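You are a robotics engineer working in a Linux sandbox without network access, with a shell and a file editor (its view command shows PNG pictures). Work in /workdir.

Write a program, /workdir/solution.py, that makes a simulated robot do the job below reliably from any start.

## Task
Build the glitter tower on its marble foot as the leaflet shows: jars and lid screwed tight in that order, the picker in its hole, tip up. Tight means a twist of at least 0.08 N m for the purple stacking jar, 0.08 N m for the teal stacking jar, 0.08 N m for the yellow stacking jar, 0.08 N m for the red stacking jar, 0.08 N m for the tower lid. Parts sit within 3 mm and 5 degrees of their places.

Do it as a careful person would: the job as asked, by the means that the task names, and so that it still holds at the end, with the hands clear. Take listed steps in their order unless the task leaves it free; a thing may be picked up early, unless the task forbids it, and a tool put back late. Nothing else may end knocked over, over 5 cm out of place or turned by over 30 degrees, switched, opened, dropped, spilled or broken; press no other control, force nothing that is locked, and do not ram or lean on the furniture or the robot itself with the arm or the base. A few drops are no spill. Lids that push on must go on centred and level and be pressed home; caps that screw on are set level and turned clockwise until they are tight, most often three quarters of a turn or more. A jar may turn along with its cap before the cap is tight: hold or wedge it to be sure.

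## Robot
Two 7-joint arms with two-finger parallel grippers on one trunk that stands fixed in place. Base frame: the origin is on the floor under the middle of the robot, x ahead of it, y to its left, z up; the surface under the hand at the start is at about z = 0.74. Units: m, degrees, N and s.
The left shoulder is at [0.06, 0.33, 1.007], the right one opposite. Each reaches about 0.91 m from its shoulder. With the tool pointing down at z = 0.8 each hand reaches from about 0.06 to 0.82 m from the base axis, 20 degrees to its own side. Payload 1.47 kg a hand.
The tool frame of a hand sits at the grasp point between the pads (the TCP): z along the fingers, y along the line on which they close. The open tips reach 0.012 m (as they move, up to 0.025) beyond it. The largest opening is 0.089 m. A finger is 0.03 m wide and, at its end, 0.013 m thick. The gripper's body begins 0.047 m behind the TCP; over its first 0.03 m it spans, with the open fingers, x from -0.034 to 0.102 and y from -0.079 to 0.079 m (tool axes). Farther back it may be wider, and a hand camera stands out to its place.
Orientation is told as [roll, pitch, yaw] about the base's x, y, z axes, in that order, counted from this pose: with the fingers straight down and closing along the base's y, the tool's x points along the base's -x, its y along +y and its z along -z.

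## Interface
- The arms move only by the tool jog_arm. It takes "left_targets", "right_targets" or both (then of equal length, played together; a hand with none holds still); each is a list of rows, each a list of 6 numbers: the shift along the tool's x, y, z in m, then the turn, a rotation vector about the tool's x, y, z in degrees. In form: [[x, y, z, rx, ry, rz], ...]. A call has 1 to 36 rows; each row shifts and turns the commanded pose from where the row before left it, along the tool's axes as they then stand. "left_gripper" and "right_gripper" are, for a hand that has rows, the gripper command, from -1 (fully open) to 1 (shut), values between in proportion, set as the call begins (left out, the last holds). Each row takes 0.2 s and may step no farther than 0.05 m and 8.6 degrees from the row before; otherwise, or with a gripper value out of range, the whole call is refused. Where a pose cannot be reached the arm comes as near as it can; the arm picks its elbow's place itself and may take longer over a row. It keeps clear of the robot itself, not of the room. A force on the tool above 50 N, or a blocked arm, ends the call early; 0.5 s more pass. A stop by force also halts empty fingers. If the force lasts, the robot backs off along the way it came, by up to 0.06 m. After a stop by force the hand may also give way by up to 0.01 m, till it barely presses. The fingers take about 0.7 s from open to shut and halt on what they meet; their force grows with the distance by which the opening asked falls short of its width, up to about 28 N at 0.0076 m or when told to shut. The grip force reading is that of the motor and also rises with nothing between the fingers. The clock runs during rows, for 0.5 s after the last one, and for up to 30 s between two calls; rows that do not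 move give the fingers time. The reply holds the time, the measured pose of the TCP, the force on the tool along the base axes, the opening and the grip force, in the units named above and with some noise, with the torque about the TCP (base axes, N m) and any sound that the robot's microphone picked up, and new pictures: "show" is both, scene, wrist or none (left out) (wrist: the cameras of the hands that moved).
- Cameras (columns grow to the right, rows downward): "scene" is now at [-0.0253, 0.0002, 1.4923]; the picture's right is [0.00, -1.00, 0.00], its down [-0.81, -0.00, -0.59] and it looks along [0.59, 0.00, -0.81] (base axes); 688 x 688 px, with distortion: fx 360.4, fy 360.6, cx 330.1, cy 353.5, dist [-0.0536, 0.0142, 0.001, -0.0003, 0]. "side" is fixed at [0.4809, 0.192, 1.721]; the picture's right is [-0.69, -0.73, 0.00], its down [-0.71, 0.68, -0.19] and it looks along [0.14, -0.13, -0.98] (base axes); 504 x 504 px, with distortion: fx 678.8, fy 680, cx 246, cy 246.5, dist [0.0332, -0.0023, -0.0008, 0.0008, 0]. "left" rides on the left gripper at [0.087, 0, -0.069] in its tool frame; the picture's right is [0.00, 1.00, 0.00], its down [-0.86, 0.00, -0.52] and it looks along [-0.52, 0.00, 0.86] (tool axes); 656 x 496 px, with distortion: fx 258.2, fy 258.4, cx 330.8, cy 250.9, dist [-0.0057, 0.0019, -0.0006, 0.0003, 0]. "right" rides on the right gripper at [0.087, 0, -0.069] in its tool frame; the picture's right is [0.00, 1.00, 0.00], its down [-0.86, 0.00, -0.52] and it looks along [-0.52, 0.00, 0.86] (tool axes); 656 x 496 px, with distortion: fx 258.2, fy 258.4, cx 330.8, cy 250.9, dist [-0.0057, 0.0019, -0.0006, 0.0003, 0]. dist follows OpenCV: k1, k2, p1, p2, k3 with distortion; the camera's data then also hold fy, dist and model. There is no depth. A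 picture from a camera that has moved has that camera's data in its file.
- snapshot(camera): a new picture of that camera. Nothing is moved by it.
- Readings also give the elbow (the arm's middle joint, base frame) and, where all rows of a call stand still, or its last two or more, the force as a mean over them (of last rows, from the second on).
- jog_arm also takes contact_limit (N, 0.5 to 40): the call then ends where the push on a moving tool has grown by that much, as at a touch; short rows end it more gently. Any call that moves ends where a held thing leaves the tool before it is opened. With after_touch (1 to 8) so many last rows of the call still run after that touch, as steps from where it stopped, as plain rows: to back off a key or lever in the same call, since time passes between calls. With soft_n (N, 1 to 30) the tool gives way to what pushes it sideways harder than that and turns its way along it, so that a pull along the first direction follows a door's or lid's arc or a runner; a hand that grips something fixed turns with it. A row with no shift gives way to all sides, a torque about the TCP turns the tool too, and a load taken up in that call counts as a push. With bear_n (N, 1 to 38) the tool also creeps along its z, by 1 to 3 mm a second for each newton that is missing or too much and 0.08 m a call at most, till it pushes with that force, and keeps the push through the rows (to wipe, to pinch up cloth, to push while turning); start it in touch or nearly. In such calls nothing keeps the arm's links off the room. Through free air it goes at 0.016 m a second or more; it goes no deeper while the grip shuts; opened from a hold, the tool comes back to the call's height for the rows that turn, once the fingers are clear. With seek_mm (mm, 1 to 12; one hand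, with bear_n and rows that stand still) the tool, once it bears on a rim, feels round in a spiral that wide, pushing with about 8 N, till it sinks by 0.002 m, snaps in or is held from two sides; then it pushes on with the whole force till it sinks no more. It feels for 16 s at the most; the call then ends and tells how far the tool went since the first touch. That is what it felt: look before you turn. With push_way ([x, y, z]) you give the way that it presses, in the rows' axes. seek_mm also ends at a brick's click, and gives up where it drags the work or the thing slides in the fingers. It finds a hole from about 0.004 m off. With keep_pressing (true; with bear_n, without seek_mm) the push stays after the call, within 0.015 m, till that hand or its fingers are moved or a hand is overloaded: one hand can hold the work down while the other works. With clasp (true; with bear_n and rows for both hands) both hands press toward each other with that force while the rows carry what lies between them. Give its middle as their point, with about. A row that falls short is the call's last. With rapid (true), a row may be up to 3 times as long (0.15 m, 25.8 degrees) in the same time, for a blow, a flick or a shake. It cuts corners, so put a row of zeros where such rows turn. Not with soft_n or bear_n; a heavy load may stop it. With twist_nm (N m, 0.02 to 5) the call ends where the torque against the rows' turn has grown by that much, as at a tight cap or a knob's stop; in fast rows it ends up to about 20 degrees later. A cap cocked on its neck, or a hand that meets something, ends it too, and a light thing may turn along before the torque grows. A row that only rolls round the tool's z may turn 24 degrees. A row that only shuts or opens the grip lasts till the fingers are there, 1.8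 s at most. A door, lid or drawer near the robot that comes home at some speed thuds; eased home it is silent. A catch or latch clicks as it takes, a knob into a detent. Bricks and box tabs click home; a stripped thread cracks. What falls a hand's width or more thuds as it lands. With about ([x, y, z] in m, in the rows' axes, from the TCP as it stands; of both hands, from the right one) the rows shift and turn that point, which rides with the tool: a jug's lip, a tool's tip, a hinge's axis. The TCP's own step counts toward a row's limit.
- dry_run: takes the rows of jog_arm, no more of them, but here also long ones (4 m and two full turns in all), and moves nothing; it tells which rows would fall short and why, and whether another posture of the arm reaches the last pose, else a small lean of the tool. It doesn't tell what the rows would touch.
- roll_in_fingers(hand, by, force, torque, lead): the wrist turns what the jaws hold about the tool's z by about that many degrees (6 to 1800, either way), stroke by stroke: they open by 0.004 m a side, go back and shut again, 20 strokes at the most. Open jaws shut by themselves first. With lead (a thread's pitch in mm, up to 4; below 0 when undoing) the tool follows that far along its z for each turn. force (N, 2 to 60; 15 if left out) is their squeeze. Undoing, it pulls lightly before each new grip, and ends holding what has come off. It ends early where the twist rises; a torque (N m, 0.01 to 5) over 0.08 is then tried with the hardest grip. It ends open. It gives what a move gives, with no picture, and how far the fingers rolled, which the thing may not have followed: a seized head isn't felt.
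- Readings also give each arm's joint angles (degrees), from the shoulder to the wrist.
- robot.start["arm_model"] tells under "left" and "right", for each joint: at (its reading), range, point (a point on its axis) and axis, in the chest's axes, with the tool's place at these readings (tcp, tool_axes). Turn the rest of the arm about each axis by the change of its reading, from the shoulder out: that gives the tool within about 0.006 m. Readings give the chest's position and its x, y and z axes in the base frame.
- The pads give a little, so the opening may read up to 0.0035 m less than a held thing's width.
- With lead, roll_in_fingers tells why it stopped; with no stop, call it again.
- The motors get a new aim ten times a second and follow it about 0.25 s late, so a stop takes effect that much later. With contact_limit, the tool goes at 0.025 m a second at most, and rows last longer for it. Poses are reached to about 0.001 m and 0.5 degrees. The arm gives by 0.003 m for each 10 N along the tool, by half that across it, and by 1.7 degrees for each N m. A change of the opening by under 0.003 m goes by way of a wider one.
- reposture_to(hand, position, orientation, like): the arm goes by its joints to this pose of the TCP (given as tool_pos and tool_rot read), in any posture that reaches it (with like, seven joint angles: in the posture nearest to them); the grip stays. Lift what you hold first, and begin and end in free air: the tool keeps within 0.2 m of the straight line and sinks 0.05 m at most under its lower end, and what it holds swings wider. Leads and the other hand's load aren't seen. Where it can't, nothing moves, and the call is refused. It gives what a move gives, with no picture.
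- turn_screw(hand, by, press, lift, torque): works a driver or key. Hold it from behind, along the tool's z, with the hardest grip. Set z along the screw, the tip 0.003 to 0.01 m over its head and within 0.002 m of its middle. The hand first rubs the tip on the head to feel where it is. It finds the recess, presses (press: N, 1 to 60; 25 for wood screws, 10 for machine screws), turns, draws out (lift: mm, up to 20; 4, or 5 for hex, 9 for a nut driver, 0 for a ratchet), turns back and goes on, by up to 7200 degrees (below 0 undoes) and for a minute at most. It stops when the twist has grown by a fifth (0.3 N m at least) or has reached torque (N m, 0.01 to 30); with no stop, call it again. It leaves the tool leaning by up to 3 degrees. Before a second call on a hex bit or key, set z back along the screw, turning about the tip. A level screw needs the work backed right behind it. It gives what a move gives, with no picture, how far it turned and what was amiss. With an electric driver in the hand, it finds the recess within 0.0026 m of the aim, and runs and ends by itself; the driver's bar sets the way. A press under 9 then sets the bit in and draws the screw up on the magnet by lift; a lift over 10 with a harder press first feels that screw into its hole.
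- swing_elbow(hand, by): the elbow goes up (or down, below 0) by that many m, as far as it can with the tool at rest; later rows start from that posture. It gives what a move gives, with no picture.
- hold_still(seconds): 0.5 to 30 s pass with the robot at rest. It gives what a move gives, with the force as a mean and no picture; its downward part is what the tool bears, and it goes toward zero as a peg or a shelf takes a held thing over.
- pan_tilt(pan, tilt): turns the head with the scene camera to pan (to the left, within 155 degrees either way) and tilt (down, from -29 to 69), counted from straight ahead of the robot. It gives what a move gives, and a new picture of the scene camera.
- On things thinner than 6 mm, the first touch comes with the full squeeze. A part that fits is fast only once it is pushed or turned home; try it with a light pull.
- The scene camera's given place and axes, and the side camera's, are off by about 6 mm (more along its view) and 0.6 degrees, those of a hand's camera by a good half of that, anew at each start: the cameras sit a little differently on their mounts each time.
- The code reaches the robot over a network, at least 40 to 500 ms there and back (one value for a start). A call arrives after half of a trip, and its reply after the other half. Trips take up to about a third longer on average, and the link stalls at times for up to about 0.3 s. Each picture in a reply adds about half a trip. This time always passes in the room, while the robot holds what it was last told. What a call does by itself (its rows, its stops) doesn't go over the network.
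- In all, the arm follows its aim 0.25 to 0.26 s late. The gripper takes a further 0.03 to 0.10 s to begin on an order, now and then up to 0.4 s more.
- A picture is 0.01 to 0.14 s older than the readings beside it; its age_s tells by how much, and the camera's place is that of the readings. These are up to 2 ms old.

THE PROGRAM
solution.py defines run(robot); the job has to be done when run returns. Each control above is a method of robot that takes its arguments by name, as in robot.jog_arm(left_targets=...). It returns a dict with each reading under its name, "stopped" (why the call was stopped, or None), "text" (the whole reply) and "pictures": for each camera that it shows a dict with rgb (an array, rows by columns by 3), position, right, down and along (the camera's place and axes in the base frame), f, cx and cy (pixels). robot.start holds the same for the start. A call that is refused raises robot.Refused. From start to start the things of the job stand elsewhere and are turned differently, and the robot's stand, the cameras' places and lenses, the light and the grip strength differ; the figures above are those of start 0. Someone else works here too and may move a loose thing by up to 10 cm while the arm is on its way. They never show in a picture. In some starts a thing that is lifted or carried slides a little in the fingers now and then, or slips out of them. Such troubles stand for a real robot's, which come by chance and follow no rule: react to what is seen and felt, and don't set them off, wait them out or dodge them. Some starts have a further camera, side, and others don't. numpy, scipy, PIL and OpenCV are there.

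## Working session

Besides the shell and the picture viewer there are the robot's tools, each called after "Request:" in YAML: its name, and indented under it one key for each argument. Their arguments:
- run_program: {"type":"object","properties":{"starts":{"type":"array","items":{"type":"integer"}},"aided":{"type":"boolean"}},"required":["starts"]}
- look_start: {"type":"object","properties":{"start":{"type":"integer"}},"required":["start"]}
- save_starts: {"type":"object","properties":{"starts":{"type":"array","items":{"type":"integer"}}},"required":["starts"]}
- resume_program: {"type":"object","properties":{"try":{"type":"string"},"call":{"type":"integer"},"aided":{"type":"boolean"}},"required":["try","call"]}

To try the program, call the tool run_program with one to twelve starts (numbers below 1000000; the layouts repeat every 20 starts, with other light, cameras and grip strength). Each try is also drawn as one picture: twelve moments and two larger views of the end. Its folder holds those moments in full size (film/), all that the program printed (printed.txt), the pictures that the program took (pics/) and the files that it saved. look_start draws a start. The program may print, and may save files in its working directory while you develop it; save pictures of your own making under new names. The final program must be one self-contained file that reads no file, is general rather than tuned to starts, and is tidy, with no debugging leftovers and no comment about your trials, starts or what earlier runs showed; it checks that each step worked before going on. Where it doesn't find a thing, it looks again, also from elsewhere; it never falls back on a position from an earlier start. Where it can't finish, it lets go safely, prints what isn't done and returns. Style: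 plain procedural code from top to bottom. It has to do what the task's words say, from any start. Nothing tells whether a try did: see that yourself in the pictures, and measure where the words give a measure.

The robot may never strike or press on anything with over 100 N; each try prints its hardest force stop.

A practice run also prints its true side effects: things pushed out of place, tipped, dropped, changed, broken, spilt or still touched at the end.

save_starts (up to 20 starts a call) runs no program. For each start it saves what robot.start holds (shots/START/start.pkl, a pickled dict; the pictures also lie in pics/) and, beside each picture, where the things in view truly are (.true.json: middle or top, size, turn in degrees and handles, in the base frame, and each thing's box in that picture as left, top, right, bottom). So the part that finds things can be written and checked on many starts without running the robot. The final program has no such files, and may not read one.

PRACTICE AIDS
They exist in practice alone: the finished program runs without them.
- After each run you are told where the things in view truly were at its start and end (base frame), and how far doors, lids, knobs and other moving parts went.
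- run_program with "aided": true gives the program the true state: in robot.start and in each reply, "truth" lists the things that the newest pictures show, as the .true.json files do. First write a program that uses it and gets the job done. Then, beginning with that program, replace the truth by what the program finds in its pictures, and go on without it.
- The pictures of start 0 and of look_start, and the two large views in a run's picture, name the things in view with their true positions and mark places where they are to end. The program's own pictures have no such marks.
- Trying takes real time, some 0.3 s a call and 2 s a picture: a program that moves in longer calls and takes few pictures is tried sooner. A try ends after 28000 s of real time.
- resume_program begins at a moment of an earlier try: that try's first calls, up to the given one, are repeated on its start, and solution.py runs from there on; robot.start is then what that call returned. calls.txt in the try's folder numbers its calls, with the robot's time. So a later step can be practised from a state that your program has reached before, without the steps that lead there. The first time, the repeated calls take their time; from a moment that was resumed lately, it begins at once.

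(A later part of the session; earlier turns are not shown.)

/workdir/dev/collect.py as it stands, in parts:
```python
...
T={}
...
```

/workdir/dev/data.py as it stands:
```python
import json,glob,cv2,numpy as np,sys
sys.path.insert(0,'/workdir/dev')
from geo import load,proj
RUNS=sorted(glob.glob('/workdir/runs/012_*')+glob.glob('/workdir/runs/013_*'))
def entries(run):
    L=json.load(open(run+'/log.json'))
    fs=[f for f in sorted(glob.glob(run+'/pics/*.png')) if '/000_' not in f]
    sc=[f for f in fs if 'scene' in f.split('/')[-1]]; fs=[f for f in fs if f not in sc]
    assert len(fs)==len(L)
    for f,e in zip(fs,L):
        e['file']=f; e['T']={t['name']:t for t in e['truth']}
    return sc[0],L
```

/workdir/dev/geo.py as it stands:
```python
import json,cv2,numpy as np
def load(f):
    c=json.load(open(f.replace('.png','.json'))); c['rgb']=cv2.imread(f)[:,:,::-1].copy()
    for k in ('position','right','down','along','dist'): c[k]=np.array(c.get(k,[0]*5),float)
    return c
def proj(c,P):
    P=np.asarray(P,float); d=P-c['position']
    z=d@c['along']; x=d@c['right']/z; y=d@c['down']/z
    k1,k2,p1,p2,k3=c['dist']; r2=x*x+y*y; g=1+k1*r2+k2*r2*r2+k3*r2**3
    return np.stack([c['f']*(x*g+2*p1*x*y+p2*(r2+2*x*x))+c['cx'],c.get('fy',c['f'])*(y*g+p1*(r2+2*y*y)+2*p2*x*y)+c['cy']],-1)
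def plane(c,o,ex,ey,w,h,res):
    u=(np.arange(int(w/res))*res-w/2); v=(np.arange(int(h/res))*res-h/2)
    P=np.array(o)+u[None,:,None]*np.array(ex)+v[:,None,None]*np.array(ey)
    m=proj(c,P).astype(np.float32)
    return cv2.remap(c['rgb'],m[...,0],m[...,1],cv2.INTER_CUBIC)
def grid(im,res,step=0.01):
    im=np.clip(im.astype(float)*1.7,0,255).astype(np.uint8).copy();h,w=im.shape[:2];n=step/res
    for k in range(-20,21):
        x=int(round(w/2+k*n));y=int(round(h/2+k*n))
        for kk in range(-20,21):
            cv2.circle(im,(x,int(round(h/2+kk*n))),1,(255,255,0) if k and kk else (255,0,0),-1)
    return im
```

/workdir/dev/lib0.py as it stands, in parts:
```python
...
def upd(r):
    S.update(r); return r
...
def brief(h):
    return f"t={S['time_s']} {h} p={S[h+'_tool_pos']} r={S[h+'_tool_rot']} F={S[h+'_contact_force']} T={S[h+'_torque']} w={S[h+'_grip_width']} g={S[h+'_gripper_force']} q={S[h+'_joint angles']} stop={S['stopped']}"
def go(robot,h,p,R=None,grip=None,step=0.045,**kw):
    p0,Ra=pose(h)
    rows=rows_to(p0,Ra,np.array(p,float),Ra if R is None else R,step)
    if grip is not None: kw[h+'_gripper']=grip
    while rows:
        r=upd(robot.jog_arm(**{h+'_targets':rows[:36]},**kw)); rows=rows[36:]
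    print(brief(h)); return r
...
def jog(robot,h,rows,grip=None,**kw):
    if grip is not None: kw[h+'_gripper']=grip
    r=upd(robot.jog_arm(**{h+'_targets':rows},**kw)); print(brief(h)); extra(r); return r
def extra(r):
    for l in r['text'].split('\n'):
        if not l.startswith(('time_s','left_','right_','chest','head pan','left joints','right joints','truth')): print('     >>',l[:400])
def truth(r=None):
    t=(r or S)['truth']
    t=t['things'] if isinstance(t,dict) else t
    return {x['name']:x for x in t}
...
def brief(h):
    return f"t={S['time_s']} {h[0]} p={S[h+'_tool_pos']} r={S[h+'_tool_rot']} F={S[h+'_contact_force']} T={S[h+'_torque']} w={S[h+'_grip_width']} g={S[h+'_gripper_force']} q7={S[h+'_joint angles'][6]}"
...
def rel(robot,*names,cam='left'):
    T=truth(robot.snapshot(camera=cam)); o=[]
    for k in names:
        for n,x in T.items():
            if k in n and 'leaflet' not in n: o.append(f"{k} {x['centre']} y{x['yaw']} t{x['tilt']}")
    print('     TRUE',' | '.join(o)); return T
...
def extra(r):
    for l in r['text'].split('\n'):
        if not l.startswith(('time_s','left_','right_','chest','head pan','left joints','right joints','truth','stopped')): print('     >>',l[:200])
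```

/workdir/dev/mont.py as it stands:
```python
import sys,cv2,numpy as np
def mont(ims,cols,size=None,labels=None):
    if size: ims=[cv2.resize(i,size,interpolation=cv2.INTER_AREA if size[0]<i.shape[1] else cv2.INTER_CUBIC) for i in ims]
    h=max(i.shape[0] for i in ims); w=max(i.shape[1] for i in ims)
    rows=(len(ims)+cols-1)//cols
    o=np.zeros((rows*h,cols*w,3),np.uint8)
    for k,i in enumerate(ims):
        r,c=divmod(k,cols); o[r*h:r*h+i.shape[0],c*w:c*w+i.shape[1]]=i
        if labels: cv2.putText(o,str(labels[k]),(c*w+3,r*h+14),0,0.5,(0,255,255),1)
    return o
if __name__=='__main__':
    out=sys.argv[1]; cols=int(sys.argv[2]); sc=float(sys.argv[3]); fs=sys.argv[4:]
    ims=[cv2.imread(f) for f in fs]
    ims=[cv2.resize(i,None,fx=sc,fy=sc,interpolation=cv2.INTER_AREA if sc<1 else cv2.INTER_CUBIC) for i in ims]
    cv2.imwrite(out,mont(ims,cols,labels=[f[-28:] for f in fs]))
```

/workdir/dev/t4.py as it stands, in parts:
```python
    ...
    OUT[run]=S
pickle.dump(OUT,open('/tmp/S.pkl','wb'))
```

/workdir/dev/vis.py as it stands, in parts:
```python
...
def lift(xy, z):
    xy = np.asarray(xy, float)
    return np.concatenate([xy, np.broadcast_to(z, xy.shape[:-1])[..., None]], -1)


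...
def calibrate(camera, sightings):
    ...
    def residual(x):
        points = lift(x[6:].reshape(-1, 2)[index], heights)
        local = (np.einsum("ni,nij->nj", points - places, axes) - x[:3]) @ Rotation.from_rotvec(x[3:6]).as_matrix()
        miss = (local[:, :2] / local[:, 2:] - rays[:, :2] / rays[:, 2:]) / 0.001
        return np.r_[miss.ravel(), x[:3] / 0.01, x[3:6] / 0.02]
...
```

```bash
cd /workdir/dev && cat > t5.py <<'EOF'
import pickle,numpy as np
from vis import *
OUT=pickle.load(open('/tmp/S.pkl','rb'))
for run,S in OUT.items():
    S=[s for s in S if s['n']!='lid']
    keys=sorted({tuple(s['t']) for s in S}); idx=[keys.index(tuple(s['t'])) for s in S]; K=np.array(keys)
    pl=np.array([s['place'] for s in S]); ax=np.array([s['axes'] for s in S]); ry=np.array([s['ray'] for s in S])
    def res(y):
        P=lift((K+y[:2*len(K)].reshape(-1,2))[idx],.7715); x=y[2*len(K):]
        x=np.r_[x,np.zeros(11-len(x))]
        l=(np.einsum('ni,nij->nj',P+[0,0,x[10]]-pl,ax)-x[:3])@Rotation.from_rotvec(x[3:6]).as_matrix()
        m=l[:,:2]/l[:,2:]
        return ((m*(1+x[6]+x[9]*(m*m).sum(1,keepdims=True))+x[7:9]-ry[:,:2]/ry[:,2:])*258).ravel()
    o=''
    for n in (6,7,9,10):
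        r=least_squares(res,np.zeros(n+2*len(K)),loss='soft_l1',f_scale=.3,x_scale=.001); o+=' rms%d %.2f'%(n,np.median(np.abs(r.fun))*1.48)
        if n==9: x=r.x[2*len(K):]; d=r.x[:2*len(K)].reshape(-1,2)*1000; f=r.fun.reshape(-1,2)
    print(run[-7:],len(S),o,(x[:3]*1000).round(1),np.degrees(x[3:6]).round(2),'f%% %.2f'%(x[6]*100),(x[7:9]*258).round(1),'pos',d.round(1).tolist())
    if run[-2:] in('21','30'):
        for s,e in zip(S,f): print('      ',s['k'],s['n'],s['tag'][:5],(s['ray'][:2]/s['ray'][2]*258).round(),e.round(2))
EOF
python3 t5.py
```

```text
start12 27  rms6 0.16 rms7 0.15 rms9 0.15 rms10 0.13 [-0.  -3.3 -2.6] [-0.19  0.01  0.05] f% -0.16 [-0.1 -0.5] pos [[0.7, 0.1], [-0.1, -0.2], [0.1, 0.0], [-0.0, 0.1], [0.6, -0.1]]
_start4 25  rms6 0.38 rms7 0.31 rms9 0.36 rms10 0.23 [-1.  -2.6  2. ] [ 0.43 -0.05  0.17] f% -0.73 [-1.3 -2. ] pos [[-0.3, -0.3], [0.1, 0.6], [0.3, 0.1], [-0.5, -0.4], [-0.5, -0.1]]
_start5 29  rms6 0.22 rms7 0.23 rms9 0.22 rms10 0.22 [-1.1  0.6 -1.6] [ 0.04  0.27 -0.09] f% -0.16 [-0.4 -1.1] pos [[1.0, -0.2], [0.2, 0.4], [0.7, 0.3], [0.8, -0.1], [0.8, -0.1]]
_start8 31  rms6 0.21 rms7 0.13 rms9 0.12 rms10 0.11 [-0.1  2.4  4.5] [ 0.11  0.05 -0.25] f% -0.22 [ 0. -1.] pos [[-0.5, -0.8], [-0.1, -0.5], [-0.5, -0.2], [0.2, -0.3], [-0.7, 0.1]]
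start21 25  rms6 0.30 rms7 0.27 rms9 0.25 rms10 0.29 [3.9 1.2 2.3] [-0.18 -0.25 -0.24] f% -0.37 [ 0.6 -1.1] pos [[-0.7, 0.5], [-0.7, -0.7], [-1.2, 0.1], [-0.6, -0.4], [-1.2, -0.2]]
       2 black surve [-53. -10.] [-0.05  0.09]
       2 teal surve [-102.   -4.] [ 0.04 -0.02]
       2 red surve [ -95. -148.] [-0.21  0.07]
       3 black surve [-34. -15.] [0.01 0.05]
       3 teal surve [-70. -62.] [-0.07  0.35]
       3 red surve [ 92. -93.] [-0.26  0.  ]
       4 black surve [  55. -105.] [ 0.25 -0.26]
       4 purple surve [-196. -213.] [-0.04  0.08]
       4 teal surve [ 122. -163.] [-0.15 -0.08]
       4 red surve [142.   3.] [-0.11 -0.8 ]
       5 black surve [64. 25.] [ 0.64 -0.01]
       5 purple surve [ 237. -165.] [0.01 0.3 ]
       5 yellow surve [237. -70.] [0.18 0.33]
       8 black hover [ -6. -13.] [ 0.   -0.39]
       9 black low b [-7. 32.] [-0.82 -0.23]
       10 purple hover [-2. 17.] [ 0.29 -0.45]
       10 yellow hover [141. -23.] [ 0.5  -0.61]
       11 purple low p [ 1. 43.] [-0.54  0.16]
       11 yellow low p [193.  -9.] [-2.11  0.41]
       12 teal hover [ -5. -13.] [-0.1   0.14]
       13 teal low t [-13.  30.] [ 0.37 -0.21]
       14 yellow hover [-7. 38.] [ 0.04 -0.01]
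       16 red hover [-3. -9.] [-0.11 -0.07]
       17 red low r [-6. 29.] [0.33 0.49]
       18 black hover [ 236. -124.] [0.22 0.07]
start22 27  rms6 0.18 rms7 0.20 rms9 0.17 rms10 0.16 [-1.1  2.3 -2.2] [ 0.25 -0.17  0.03] f% -0.24 [-0.9 -1. ] pos [[-0.1, -0.3], [-0.1, -0.1], [-0.4, 0.6], [0.1, 0.4], [-0.1, 0.9]]
start23 26  rms6 0.17 rms7 0.16 rms9 0.15 rms10 0.15 [-0.1  0.6  1.6] [-0.06  0.22  0.02] f% -0.13 [-0.5 -0.7] pos [[-0.2, -0.1], [-0.1, -0.4], [0.0, 0.3], [-0.3, -0.1], [-0.6, 0.7]]
start26 31  rms6 0.16 rms7 0.20 rms9 0.21 rms10 0.20 [-1.6 -2.6 -2.3] [-0.14  0.37  0.08] f% -0.58 [ 0.5 -0.3] pos [[-0.9, -0.4], [-0.4, -0.5], [-0.7, 0.2], [-0.3, -0.1], [-0.0, 0.1]]
start27 31  rms6 0.15 rms7 0.15 rms9 0.17 rms10 0.17 [ 3.6 -0.  -4.3] [ 0.05 -0.3   0.16] f% -0.07 [-0.4 -0.8] pos [[-0.5, 0.3], [0.5, 0.2], [0.2, 0.2], [0.2, 0.8], [0.4, -0.1], [-0.1, 0.2]]
start29 27  rms6 0.22 rms7 0.20 rms9 0.16 rms10 0.18 [ 0.5 -1.4 -0.2] [-0.34  0.2   0.13] f% -0.33 [-0.3 -0.8] pos [[0.2, 0.8], [0.5, -0.1], [-0.6, 0.8], [0.2, 0.2], [0.1, 0.8]]
start30 26  rms6 0.19 rms7 0.19 rms9 0.14 rms10 0.17 [ 2.7 -3.6 -0.1] [-0.23 -0.03 -0.05] f% -0.32 [ 0.2 -0.9] pos [[0.4, 0.1], [-0.5, -0.5], [-0.9, 0.4], [-1.2, -0.1], [-0.6, -0.3]]
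       2 black surve [-11. -69.] [ 0.04 -0.05]
       2 red surve [50. 13.] [-0.05  0.07]
       3 black surve [47.  0.] [ 0.2  -0.25]
       4 black surve [44. -4.] [ 0.04 -0.2 ]
       4 teal surve [ -81. -196.] [0.09 0.31]
       4 yellow surve [-194.  -75.] [-0.22 -0.  ]
       4 red surve [-81. -43.] [-0.09 -0.02]
       5 black surve [-27.  16.] [0.62 0.09]
       5 purple surve [ 236. -112.] [ 0.17 -0.03]
       5 teal surve [171. -55.] [-0.09  0.29]
       5 red surve [  47. -102.] [0.3  0.08]
       6 teal hover [ 100. -163.] [-0.49 -0.33]
       7 teal low m [ 143. -163.] [1.85 0.21]
       8 black hover [-2. -5.] [ 0.09 -0.05]
       9 black low b [-2. 37.] [-0.22 -0.06]
       10 purple hover [-3. 35.] [-0.19 -0.15]
       12 purple hover [-102.  -57.] [-0.05  0.35]
       12 teal hover [-3. 11.] [-0.    0.39]
       13 purple low t [-136.  -37.] [ 0.25 -0.07]
       13 teal low t [-3. 49.] [-0.12 -0.24]
       14 yellow hover [-3. -3.] [-0.07  0.03]
       14 red hover [169.  37.] [-0.09 -0.25]
       15 yellow low y [-5. 41.] [ 0.13 -0.04]
       16 yellow hover [ 187. -175.] [-0.04 -0.01]
       16 red hover [-5. -4.] [-0.13  0.03]
       18 red hover [-158.   15.] [-0.24  0.07]
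start31 46  rms6 0.21 rms7 0.21 rms9 0.18 rms10 0.18 [1.3 0.2 1.6] [-0.08 -0.11  0.17] f% 0.10 [-0.3 -0.5] pos [[0.1, 0.3], [-0.1, -0.2], [0.2, 0.3], [-0.3, -0.3], [0.2, 0.5]]
start33 25  rms6 0.22 rms7 0.20 rms9 0.16 rms10 0.16 [-2.4 -0.6  5.6] [-0.07  0.1  -0.23] f% -0.33 [ 0.  -0.6] pos [[0.1, 0.1], [0.7, 0.2], [0.6, -0.4], [-0.3, -0.2], [0.1, 0.0]]
```

```bash
cd /workdir/dev && cat > t6.py <<'EOF'
from data import *
from geo import plane
from mont import mont
ims=[];ims2=[]
for run in RUNS[:12]:
    sc,L=entries(run); e=L[6]; c=load(e['file']); x=e['T']['marble foot']; a=np.radians(x['yaw'])
    im=plane(c,[*x['centre'][:2],.762],[np.cos(a),np.sin(a),0],[np.sin(a),-np.cos(a),0],.15,.11,.0004)
    ims.append(np.clip(im*1.6,0,255).astype(np.uint8)[:,:,::-1])
cv2.imwrite('/workdir/v/a.png',mont(ims,4))
EOF
python3 t6.py
```

```text
(no output)
```

View /workdir/v/a.png

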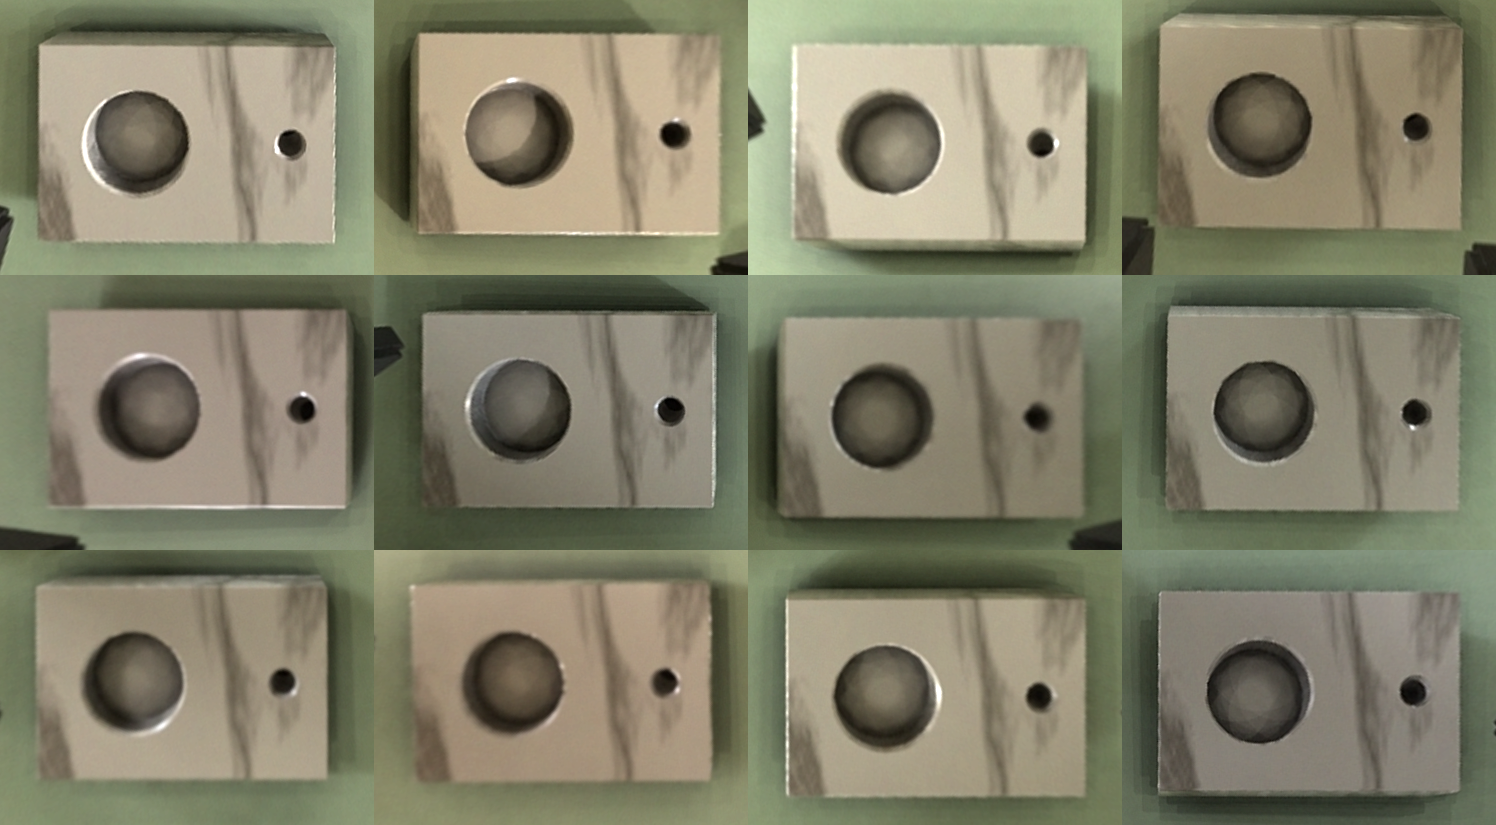

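```bash
cd /workdir/dev && cat > t6.py <<'EOF'
from data import *
from geo import plane
from mont import mont
ims=[];ims2=[]
for run in RUNS[:6]:
    sc,L=entries(run)
    for e in (L[0],L[3],L[-2],L[-1]):
        c=load(e['file']); x=e['T'].get('gem picker',L[0]['T']['gem picker']); a=np.radians(x['yaw']+90)
        im=plane(c,[*x['centre'][:2],.7585],[np.cos(a),np.sin(a),0],[np.sin(a),-np.cos(a),0],.16,.07,.0004)
        ims.append(np.clip(im*1.6,0,255).astype(np.uint8)[:,:,::-1])
cv2.imwrite('/workdir/v/a.png',mont(ims,4))
EOF
python3 t6.py
```

```text
(no output)
```

View /workdir/v/a.png

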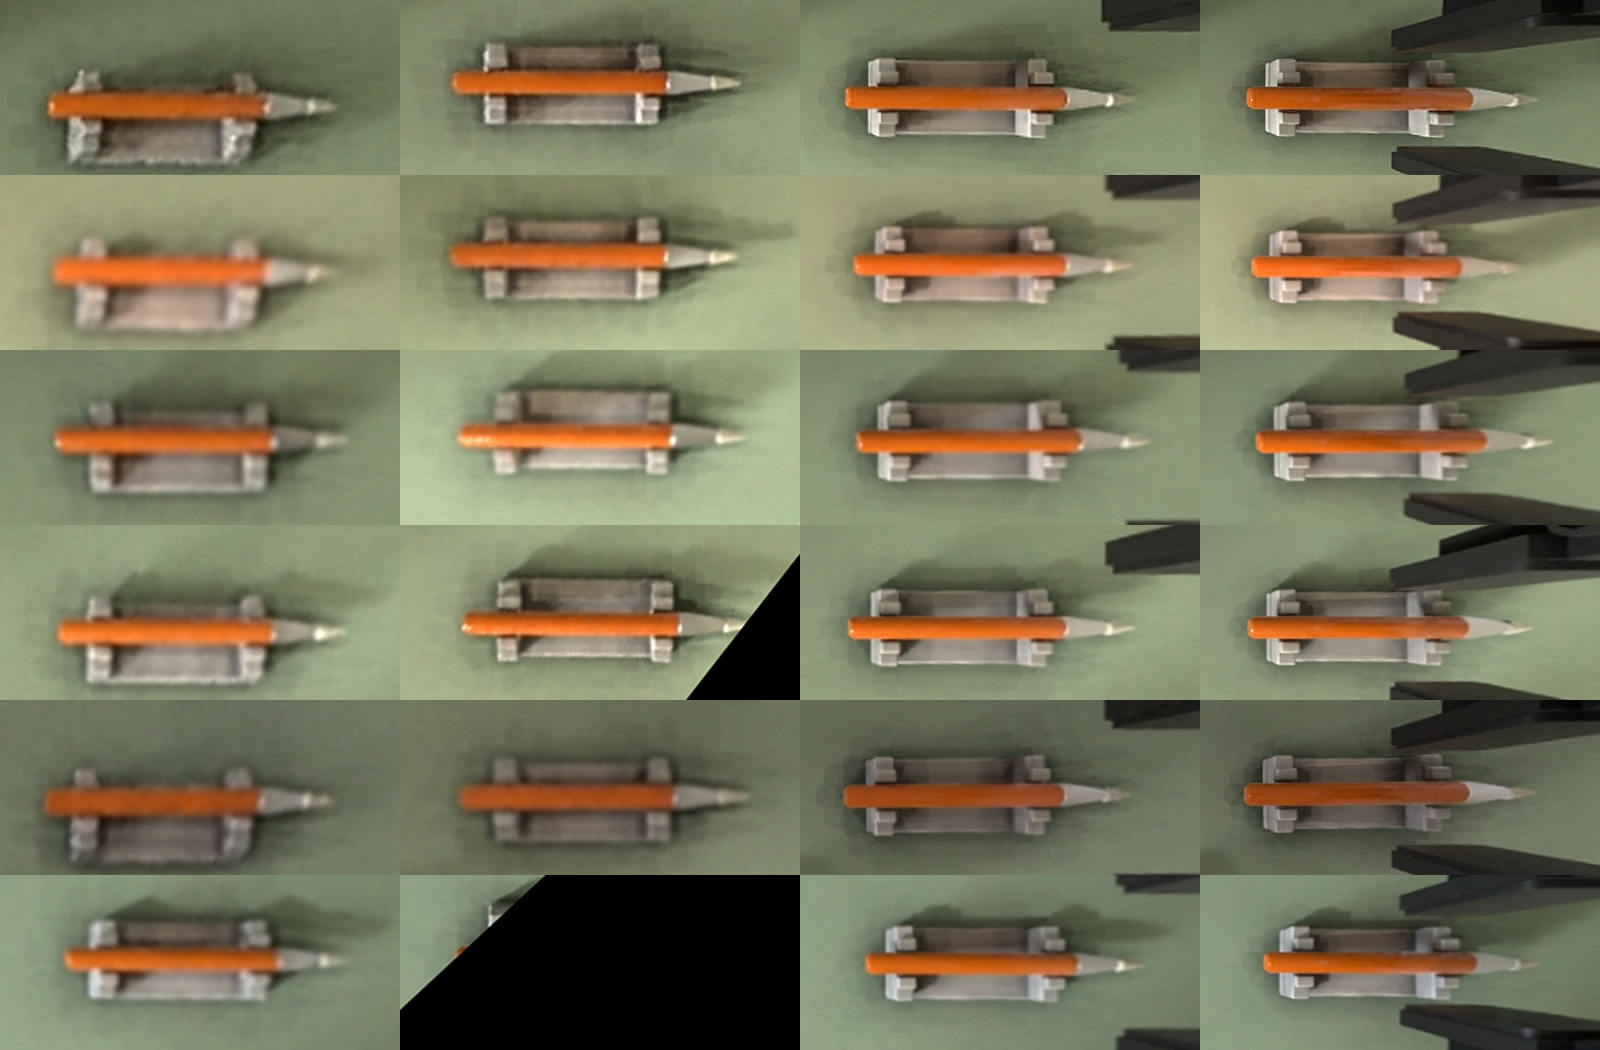

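```bash
cd /workdir/dev && cat > kin.py <<'EOF'
import pickle,numpy as np
from scipy.spatial.transform import Rotation as Rot
M=pickle.load(open('/workdir/shots/0/start.pkl','rb'))['arm_model']
R0=np.diag([-1.,1.,-1.])
def rod(a,t):
    K=np.array([[0,-a[2],a[1]],[a[2],0,-a[0]],[-a[1],a[0],0]]); return np.eye(3)+np.sin(t)*K+(1-np.cos(t))*K@K
def fk(h,q):
    m=M[h]; R=np.eye(3); t=np.array([0,0,1.007]); P=[];A=[]
    for p,a,q0,qi in zip(m['point'],m['axis'],m['at'],q):
        p=np.array(p);a=np.array(a)/np.linalg.norm(a); P.append(R@p+t); A.append(R@a)
        r=rod(a,np.radians(qi-q0)); t=t+R@(p-r@p); R=R@r
    return R@np.array(m['tcp'])+t,R@np.array(m['tool_axes']).T,np.array(P),np.array(A)
def ik(h,p,R,like,n=60):
    q=np.array(like,float)
    for i in range(n):
        t,Rt,P,A=fk(h,q); e=np.r_[p-t,.3*Rot.from_matrix(R@Rt.T).as_rotvec()]
        J=np.r_[np.cross(A,t-P).T,.3*A.T]; Ji=J.T@np.linalg.inv(J@J.T+1e-4*np.eye(6))
        d=Ji@e+(.2*(np.eye(7)-np.linalg.pinv(J)@J)@np.radians(like-q) if i<n-10 else 0); q+=np.degrees(d)*min(1,.3/np.abs(d).max())
    return q,np.linalg.norm(e),np.linalg.svd(J)[1][-1]
def ori(yaw,pitch=0,roll=0): return Rot.from_euler('xyz',[roll,pitch,yaw],degrees=True).as_matrix()@R0
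EOF
cat > t7.py <<'EOF'
from kin import *
for H in ([.42,0,.98],[.45,-.05,.98],[.42,.05,.98]):
  H=np.array(H)
  for azu in (0,20,90,110):
    for el in (45,):
        RR=ori(azu,-el); u=-RR[:,0]
        az=np.degrees(np.arctan2(H[1]+.33,H[0]-.06)); q7=(-(azu-az)-168+180)%360-180
        q,e,s=ik('right',H,RR,np.array([az,0,0,110,0,60,q7]))
        o=f'{H} azu {azu} el {el} u {u.round(2)} R {q.round()} e{e:.3f} s{s:.3f}'
        for sg in (1,-1):
            z=-u; y=sg*RR[:,2]; RL=np.c_[np.cross(y,z),y,z]; e_=Rot.from_matrix(RL@R0).as_euler('xyz',degrees=True)
            az=np.degrees(np.arctan2(H[1]-.33,H[0]-.06)); q7=(e_[2]-az-177+180)%360-180
            q,e,s=ik('left',H+u*.045,RL,np.array([-az,0,0,110,0,80,q7])); o+=f'\n      L {e_.round()} {q.round()} e{e:.3f} s{s:.3f}'
        print(o)
EOF
python3 t7.py
```

```text
[0.42 0.   0.98] azu 0 el 45 u [ 0.71 -0.    0.71] R [ 41. -11.  11. 138. -59.  38. -84.] e0.000 s0.100
      L [-45.   0. -90.] [ 24.  47.  10.  46.  19. 124. 129.] e0.000 s0.044
      L [45.  0. 90.] [ 24.  47.  10.  46.  19. 124. -51.] e0.000 s0.044
[0.42 0.   0.98] azu 20 el 45 u [0.66 0.24 0.71] R [  29.  -15.   13.  145.  -60.   15. -103.] e0.000 s0.051
      L [-45.   0. -70.] [ 20.  31.   6.  73.  29. 108. 137.] e0.000 s0.087
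      L [ 45.   0. 110.] [ 20.  31.   6.  73.  29. 108. -43.] e0.000 s0.087
[0.42 0.   0.98] azu 90 el 45 u [0.   0.71 0.71] R [ 43.  -9. -12. 135.  58.  44.  80.] e0.000 s0.112
      L [-45.   0.  -0.] [  42.  -15.  -16.  136.   51.   49. -186.] e0.000 s0.124
      L [ 45.   0. 180.] [ 42. -15. -16. 136.  51.  49.  -6.] e0.000 s0.124
[0.42 0.   0.98] azu 110 el 45 u [-0.24  0.66  0.71] R [ 34.   0.  -9. 123.  52.  64.  68.] e0.000 s0.132
      L [-45.   0.  20.] [  58.  -25.  -21.  148.   41.   22. -158.] e0.000 s0.076
      L [  45.    0. -160.] [ 58. -25. -21. 148.  41.  22.  22.] e0.000 s0.076
[ 0.45 -0.05  0.98] azu 0 el 45 u [ 0.71 -0.    0.71] R [ 31. -15.  12. 142. -60.  30. -90.] e0.000 s0.083
      L [-45.   0. -90.] [ 28.  70.  36.   7.  -0. 136. 143.] e0.029 s0.002
      L [45.  0. 90.] [ 28.  70.  36.   7.  -0. 136. -37.] e0.029 s0.002
[ 0.45 -0.05  0.98] azu 20 el 45 u [0.66 0.24 0.71] R [   2.  -21.   33.  152.  -27.    2. -137.] e0.000 s0.046
      L [-45.   0. -70.] [ 20.  46.  13.  51.  27. 112. 146.] e0.000 s0.050
      L [ 45.   0. 110.] [ 20.  46.  13.  51.  27. 112. -34.] e0.000 s0.050
[ 0.45 -0.05  0.98] azu 90 el 45 u [0.   0.71 0.71] R [ 34.  -8. -12. 133.  55.  51.  76.] e0.000 s0.127
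      L [-45.   0.  -0.] [  40.   -5.  -10.  126.   55.   48. -185.] e0.000 s0.119
      L [ 45.   0. 180.] [ 40.  -5. -10. 126.  55.  48.  -5.] e0.000 s0.119
[ 0.45 -0.05  0.98] azu 110 el 45 u [-0.24  0.66  0.71] R [ 25.   2.  -8. 120.  49.  70.  64.] e0.000 s0.131
      L [-45.   0.  20.] [  51.  -12.  -11.  137.   53.   24. -165.] e0.000 s0.071
      L [  45.    0. -160.] [ 51. -12. -11. 137.  53.  24.  15.] e0.000 s0.071
[0.42 0.05 0.98] azu 0 el 45 u [ 0.71 -0.    0.71] R [ 50.  -3.   7. 129. -59.  43. -81.] e0.000 s0.110
      L [-45.   0. -90.] [ 21.  39.   6.  60.  18. 122. 122.] e0.000 s0.067
      L [45.  0. 90.] [ 21.  39.   6.  60.  18. 122. -58.] e0.000 s0.068
[0.42 0.05 0.98] azu 20 el 45 u [0.66 0.24 0.71] R [ 43.  -8.   6. 137. -64.  21. -96.] e0.000 s0.064
      L [-45.   0. -70.] [ 17.  27.   3.  79.  28. 109. 131.] e0.000 s0.096
      L [ 45.   0. 110.] [ 17.  27.   3.  79.  28. 109. -49.] e0.000 s0.096
[0.42 0.05 0.98] azu 90 el 45 u [0.   0.71 0.71] R [ 44.  -4.  -7. 130.  60.  40.  83.] e0.000 s0.104
      L [-45.   0.  -0.] [  37.  -19.  -19.  138.   47.   53. -188.] e0.000 s0.128
      L [ 45.   0. 180.] [ 37. -19. -19. 138.  47.  53.  -8.] e0.000 s0.128
[0.42 0.05 0.98] azu 110 el 45 u [-0.24  0.66  0.71] R [ 36.   4.  -5. 119.  54.  60.  71.] e0.000 s0.128
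      L [-45.   0.  20.] [  52.  -32.  -23.  151.   38.   28. -161.] e0.000 s0.092
      L [  45.    0. -160.] [ 52. -32. -23. 151.  38.  28.  19.] e0.000 s0.092
```

```bash
cd /workdir && cat dev/lib0.py > solution.py && cat >> solution.py <<'EOF'
def run(robot):
    upd(robot.start); T=truth(S)
    r=upd(robot.reposture_to(hand='right',position=[.30,-.40,1.08],orientation=[0,0,-90],like=[-15,-35,0,130,0,75,-90])); print(S['time_s'],brief('right'),S['right_joint angles']); extra(r)
    f=T['marble foot']; c=np.array(f['centre']); yaw=f['yaw']
    r=upd(robot.reposture_to(hand='left',position=[c[0],c[1],.9],orientation=[0,0,yaw],like=[30,20,0,100,0,70,-40])); print(S['time_s'],brief('left'),S['left_joint angles']); extra(r)
    c=np.array(truth(robot.snapshot(camera='left'))['marble foot']['centre'])
    go(robot,'left',[c[0],c[1],.80],ori(yaw)); go(robot,'left',[c[0],c[1],.762],ori(yaw))
    jog(robot,'left',[Z]*4,grip=1)
    go(robot,'left',[c[0]-.05,c[1]+.06,.762],ori(yaw+35),step=.01)
    jog(robot,'left',[Z]*4,grip=-1)
    go(robot,'left',[c[0]-.05,c[1]+.06,.9])
    rel(robot,'foot')
EOF
```

```text
(no output)
```

Request:
run_program:
  starts: [0]
  aided: true

```text
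start 0: the program ran to its end; ended at 16 s after 10 calls; force stops 0; side effects: none; picture: runs/014_start0/film.png
truly, at the start (base frame, m): marble foot middle [0.586, 0.036, 0.751], turned 107.0 degrees; black stacking jar middle [0.666, -0.049, 0.756], turned 24.0 degrees; gem picker middle [0.56, -0.111, 0.758], turned -147.0 degrees; purple stacking jar middle [0.574, 0.21, 0.756], turned -135.0 degrees; teal stacking jar middle [0.463, -0.042, 0.756], turned -117.0 degrees; yellow stacking jar middle [0.672, 0.194, 0.756], turned -79.0 degrees; red stacking jar middle [0.409, 0.018, 0.756], turned -154.0 degrees; tower lid middle [0.825, 0.184, 0.747], turned 106.0 degrees; picker rest middle [0.555, -0.103, 0.749], turned -147.0 degrees; light switch rocker middle [0.66, -0.519, 1.193], turned to 7.0 degrees (shut -7.0, open 7.0)
truly, at the end (base frame, m): marble foot middle [0.537, 0.093, 0.751], turned 142.0 degrees; black stacking jar middle [0.666, -0.049, 0.756], turned 24.0 degrees; gem picker middle [0.56, -0.111, 0.758], turned -147.0 degrees; purple stacking jar middle [0.574, 0.21, 0.756], turned -135.0 degrees; teal stacking jar middle [0.463, -0.042, 0.756], turned -117.0 degrees; yellow stacking jar middle [0.672, 0.194, 0.756], turned -79.0 degrees; red stacking jar middle [0.409, 0.018, 0.756], turned -154.0 degrees; tower lid middle [0.825, 0.184, 0.747], turned 106.0 degrees; picker rest middle [0.555, -0.103, 0.749], turned -147.0 degrees; glitter tower leaflet middle [0.86, -0.091, 0.873], turned -128.0 degrees; light switch rocker middle [0.66, -0.519, 1.193], turned to 7.0 degrees (shut -7.0, open 7.0)
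truly, parts that move: light switch rocker turns from -7 (shut) to 7 (open) degrees: 7 at the start, 7 to 7 on the way, 7 at the end
2.3 [0.2996,-0.4007,1.0798] r[0.2,0.2,-90.2] F[0.8,-0.6,0.4] T[0.03,-0.01,0.01] w0.0888 g0.1 [-11.7, -45.0, -3.1, 135.3, -1.9, 89.5, -103.7]
5.0 [0.5863,0.0357,0.8994] r[0.1,0.0,107.0] F[-0.1,-0.1,0.5] T[0.02,0.04,-0.03] w0.0889 g0.1 [28.2, 29.1, 1.2, 88.7, -0.6, 62.3, -43.4]
[0.5865,0.0373,0.8006] r[0.0,0.0,107.0] F[0.2,-0.7,-0.1] T[0.01,0.02,0.06] w0.0889 g0.0
[0.5841,0.0367,0.7622] r[0.1,-0.1,107.0] F[-0.1,-0.2,-0.2] T[0.0,-0.02,0.02] w0.0889 g0.1
[0.5853,0.0367,0.7629] r[-0.1,-0.1,107.1] F[1.4,1.6,1.2] T[-0.07,0.04,0.0] w0.08 g27.6
[0.5367,0.0939,0.7632] r[0.2,0.3,141.6] F[2.2,-1.8,1.1] T[0.19,-0.11,-0.1] w0.08 g28.0
[0.5358,0.0948,0.7606] r[0.1,0.2,142.0] F[-0.6,-0.8,-0.5] T[0.03,0.04,0.0] w0.0888 g0.0
[0.5364,0.0956,0.9005] r[0.0,0.3,142.0] F[-0.8,-0.4,-0.7] T[-0.03,0.01,0.02] w0.0888 g0.2
     TRUE foot [0.537, 0.093, 0.751] y142.0 t0
```

```bash
cd /workdir
cut -c1-230 runs/011_start0/printed.txt | tail -32; tail -12 runs/011_start0/calls.txt | cut -c1-250; python3 - <<'EOF'
import json
c=json.load(open('/workdir/runs/013_start21/pics/023_left.json')); print(c)
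EOF
```

```text
fast [ 0.1  0.6 -0.5][ 0.2  0.2 -0.2] [-0.1  0.9 -0.7][ 0.2  0.2 -0.3] [-0.1  0.8 -0.7][ 0.2  0.1 -0.3] [-0.1  0.8 -0.7][ 0.2  0.2 -0.3] [37.0, 29.7, -16.7, 96.1, 9.7, 55.9, -13.5]
down fast [-0.6  1.  -0.6][ 0.2  0.2 -0.3]
down slow [-0.1 -0.5 -0.8][ 0.2  0.2 -0.3]
small [-0.4  0.6 -0.4] [0.  0.8 0.5] [0.4 0.7 0.4] [-0.2  0.4  0.6] [-0.1  0.   0.6] [0.  0.6 0.3] [-0.1  0.2 -0.6] [ 0.   0.3 -0.3] [ 0.1  0.1 -0.2] [0.1 0.1 0.1]
turn [-0.1  0.   0.1] [-0.4 -0.3  0. ] [-0.8  0.7 -0.1] [-1.1  0.2  0.1] [-0.9 -0.5  0.3]
fast [-0.6  0.1  1.5][-0.1  0.2 -0.3] [-0.5  0.3  0.7][-0.1  0.2 -0.4] [-0.5  0.3  0.7][-0.1  0.2 -0.4] [-0.5  0.4  0.7][-0.1  0.2 -0.4] [20.3, 55.0, -19.3, 53.9, 16.4, 73.6, -6.3]
down fast [-0.2 -0.6 -1.3][0.  0.2 0.1]
down slow [ 0.4  0.2 -0.3][-0.1  0.1  0.1]
small [-0.1  0.3 -0.1] [ 0.6  0.4 -1.1] [-0.3 -0.1 -0.9] [0.3 0.1 0.2] [ 0.1 -0.4  0. ] [-0.4 -0.5 -0.1] [-0.4 -0.4 -0.4] [-0.5 -0.4 -0.9] [-0.7 -0.6 -0.9] [-0.4 -0.5  0. ]
turn [ 0.   0.1 -0.1] [ 0.  -0.1  0. ] [-0.5 -0.4 -0.4] [ 0.   1.1 -0.5] [0.  0.2 0.8]
fast [ 1.5  1.8 -0.9][-0.2 -0.1  0. ] [ 2.   2.2 -1. ][-0.2 -0.  -0. ] [ 2.   2.2 -1. ][-0.2 -0.  -0.1] [ 2.   2.2 -1. ][-0.2 -0.  -0.1] [36.4, 18.0, -4.6, 114.4, 2.1, 47.5, -49.4]
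down fast [ 0.7  1.6 -0.7][-0.2 -0.  -0.1]
down slow [-0.8 -0.1 -0.4][-0.2 -0.  -0.1]
small [-1.2  0.   0. ] [-0.4  0.3  0.1] [-1.1  0.1 -0.1] [-0.6  0.2 -0.1] [-0.7  0.1 -0.2] [-0.4 -0.   0. ] [-0.4  1.  -0.1] [-0.8  1.2 -0.4] [-0.9  1.1  0.6] [-0.8  1.2  0.3]
turn [-1.5 -0.2  0.6] [-0.6  0.4  0.7] [-1.1  0.3  0. ] [-0.2  0.3  0.3] [-0.5  0.5  0.4]
{'stopped': None, 'text': 'left hand would fall short: row 2 (row 2: joint 2, 7 at its end (1 is at the shoulder); short by 0.001 m and 83.0 degrees; another posture of the arm reaches the last pose)', 'left hand would fall short'
['stopped', 'text', 'time_s', 'left_tool_pos', 'left_tool_rot', 'left_contact_force', 'left_mean force', 'left_torque', 'left_grip_width', 'left_gripper_force', 'left_joint angles', 'left_elbow', 'right_tool_pos', 'right_tool_rot'
58 59.4 s jog_arm
59 60.1 s jog_arm
60 60.9 s jog_arm
61 61.6 s jog_arm
62 62.4 s jog_arm
63 63.5 s jog_arm
64 64.7 s jog_arm
65 65.8 s jog_arm
66 67.0 s jog_arm
67 68.2 s jog_arm
68 68.2 s dry_run
69 69.3 s hold_still
{'position': [0.6243, 0.1935, 0.9272], 'right': [0.9986, 0.0519, -0.0004], 'down': [0.0446, -0.856, 0.5151], 'along': [0.0264, -0.5143, -0.8571], 'f': 258.2, 'cx': 330.8, 'cy': 250.9, 'fy': 258.4, 'dist': [-0.0057, 0.0019, -0.0006, 0.0003, 0], 'model': 'radial', 'age_s': 0.105}
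```

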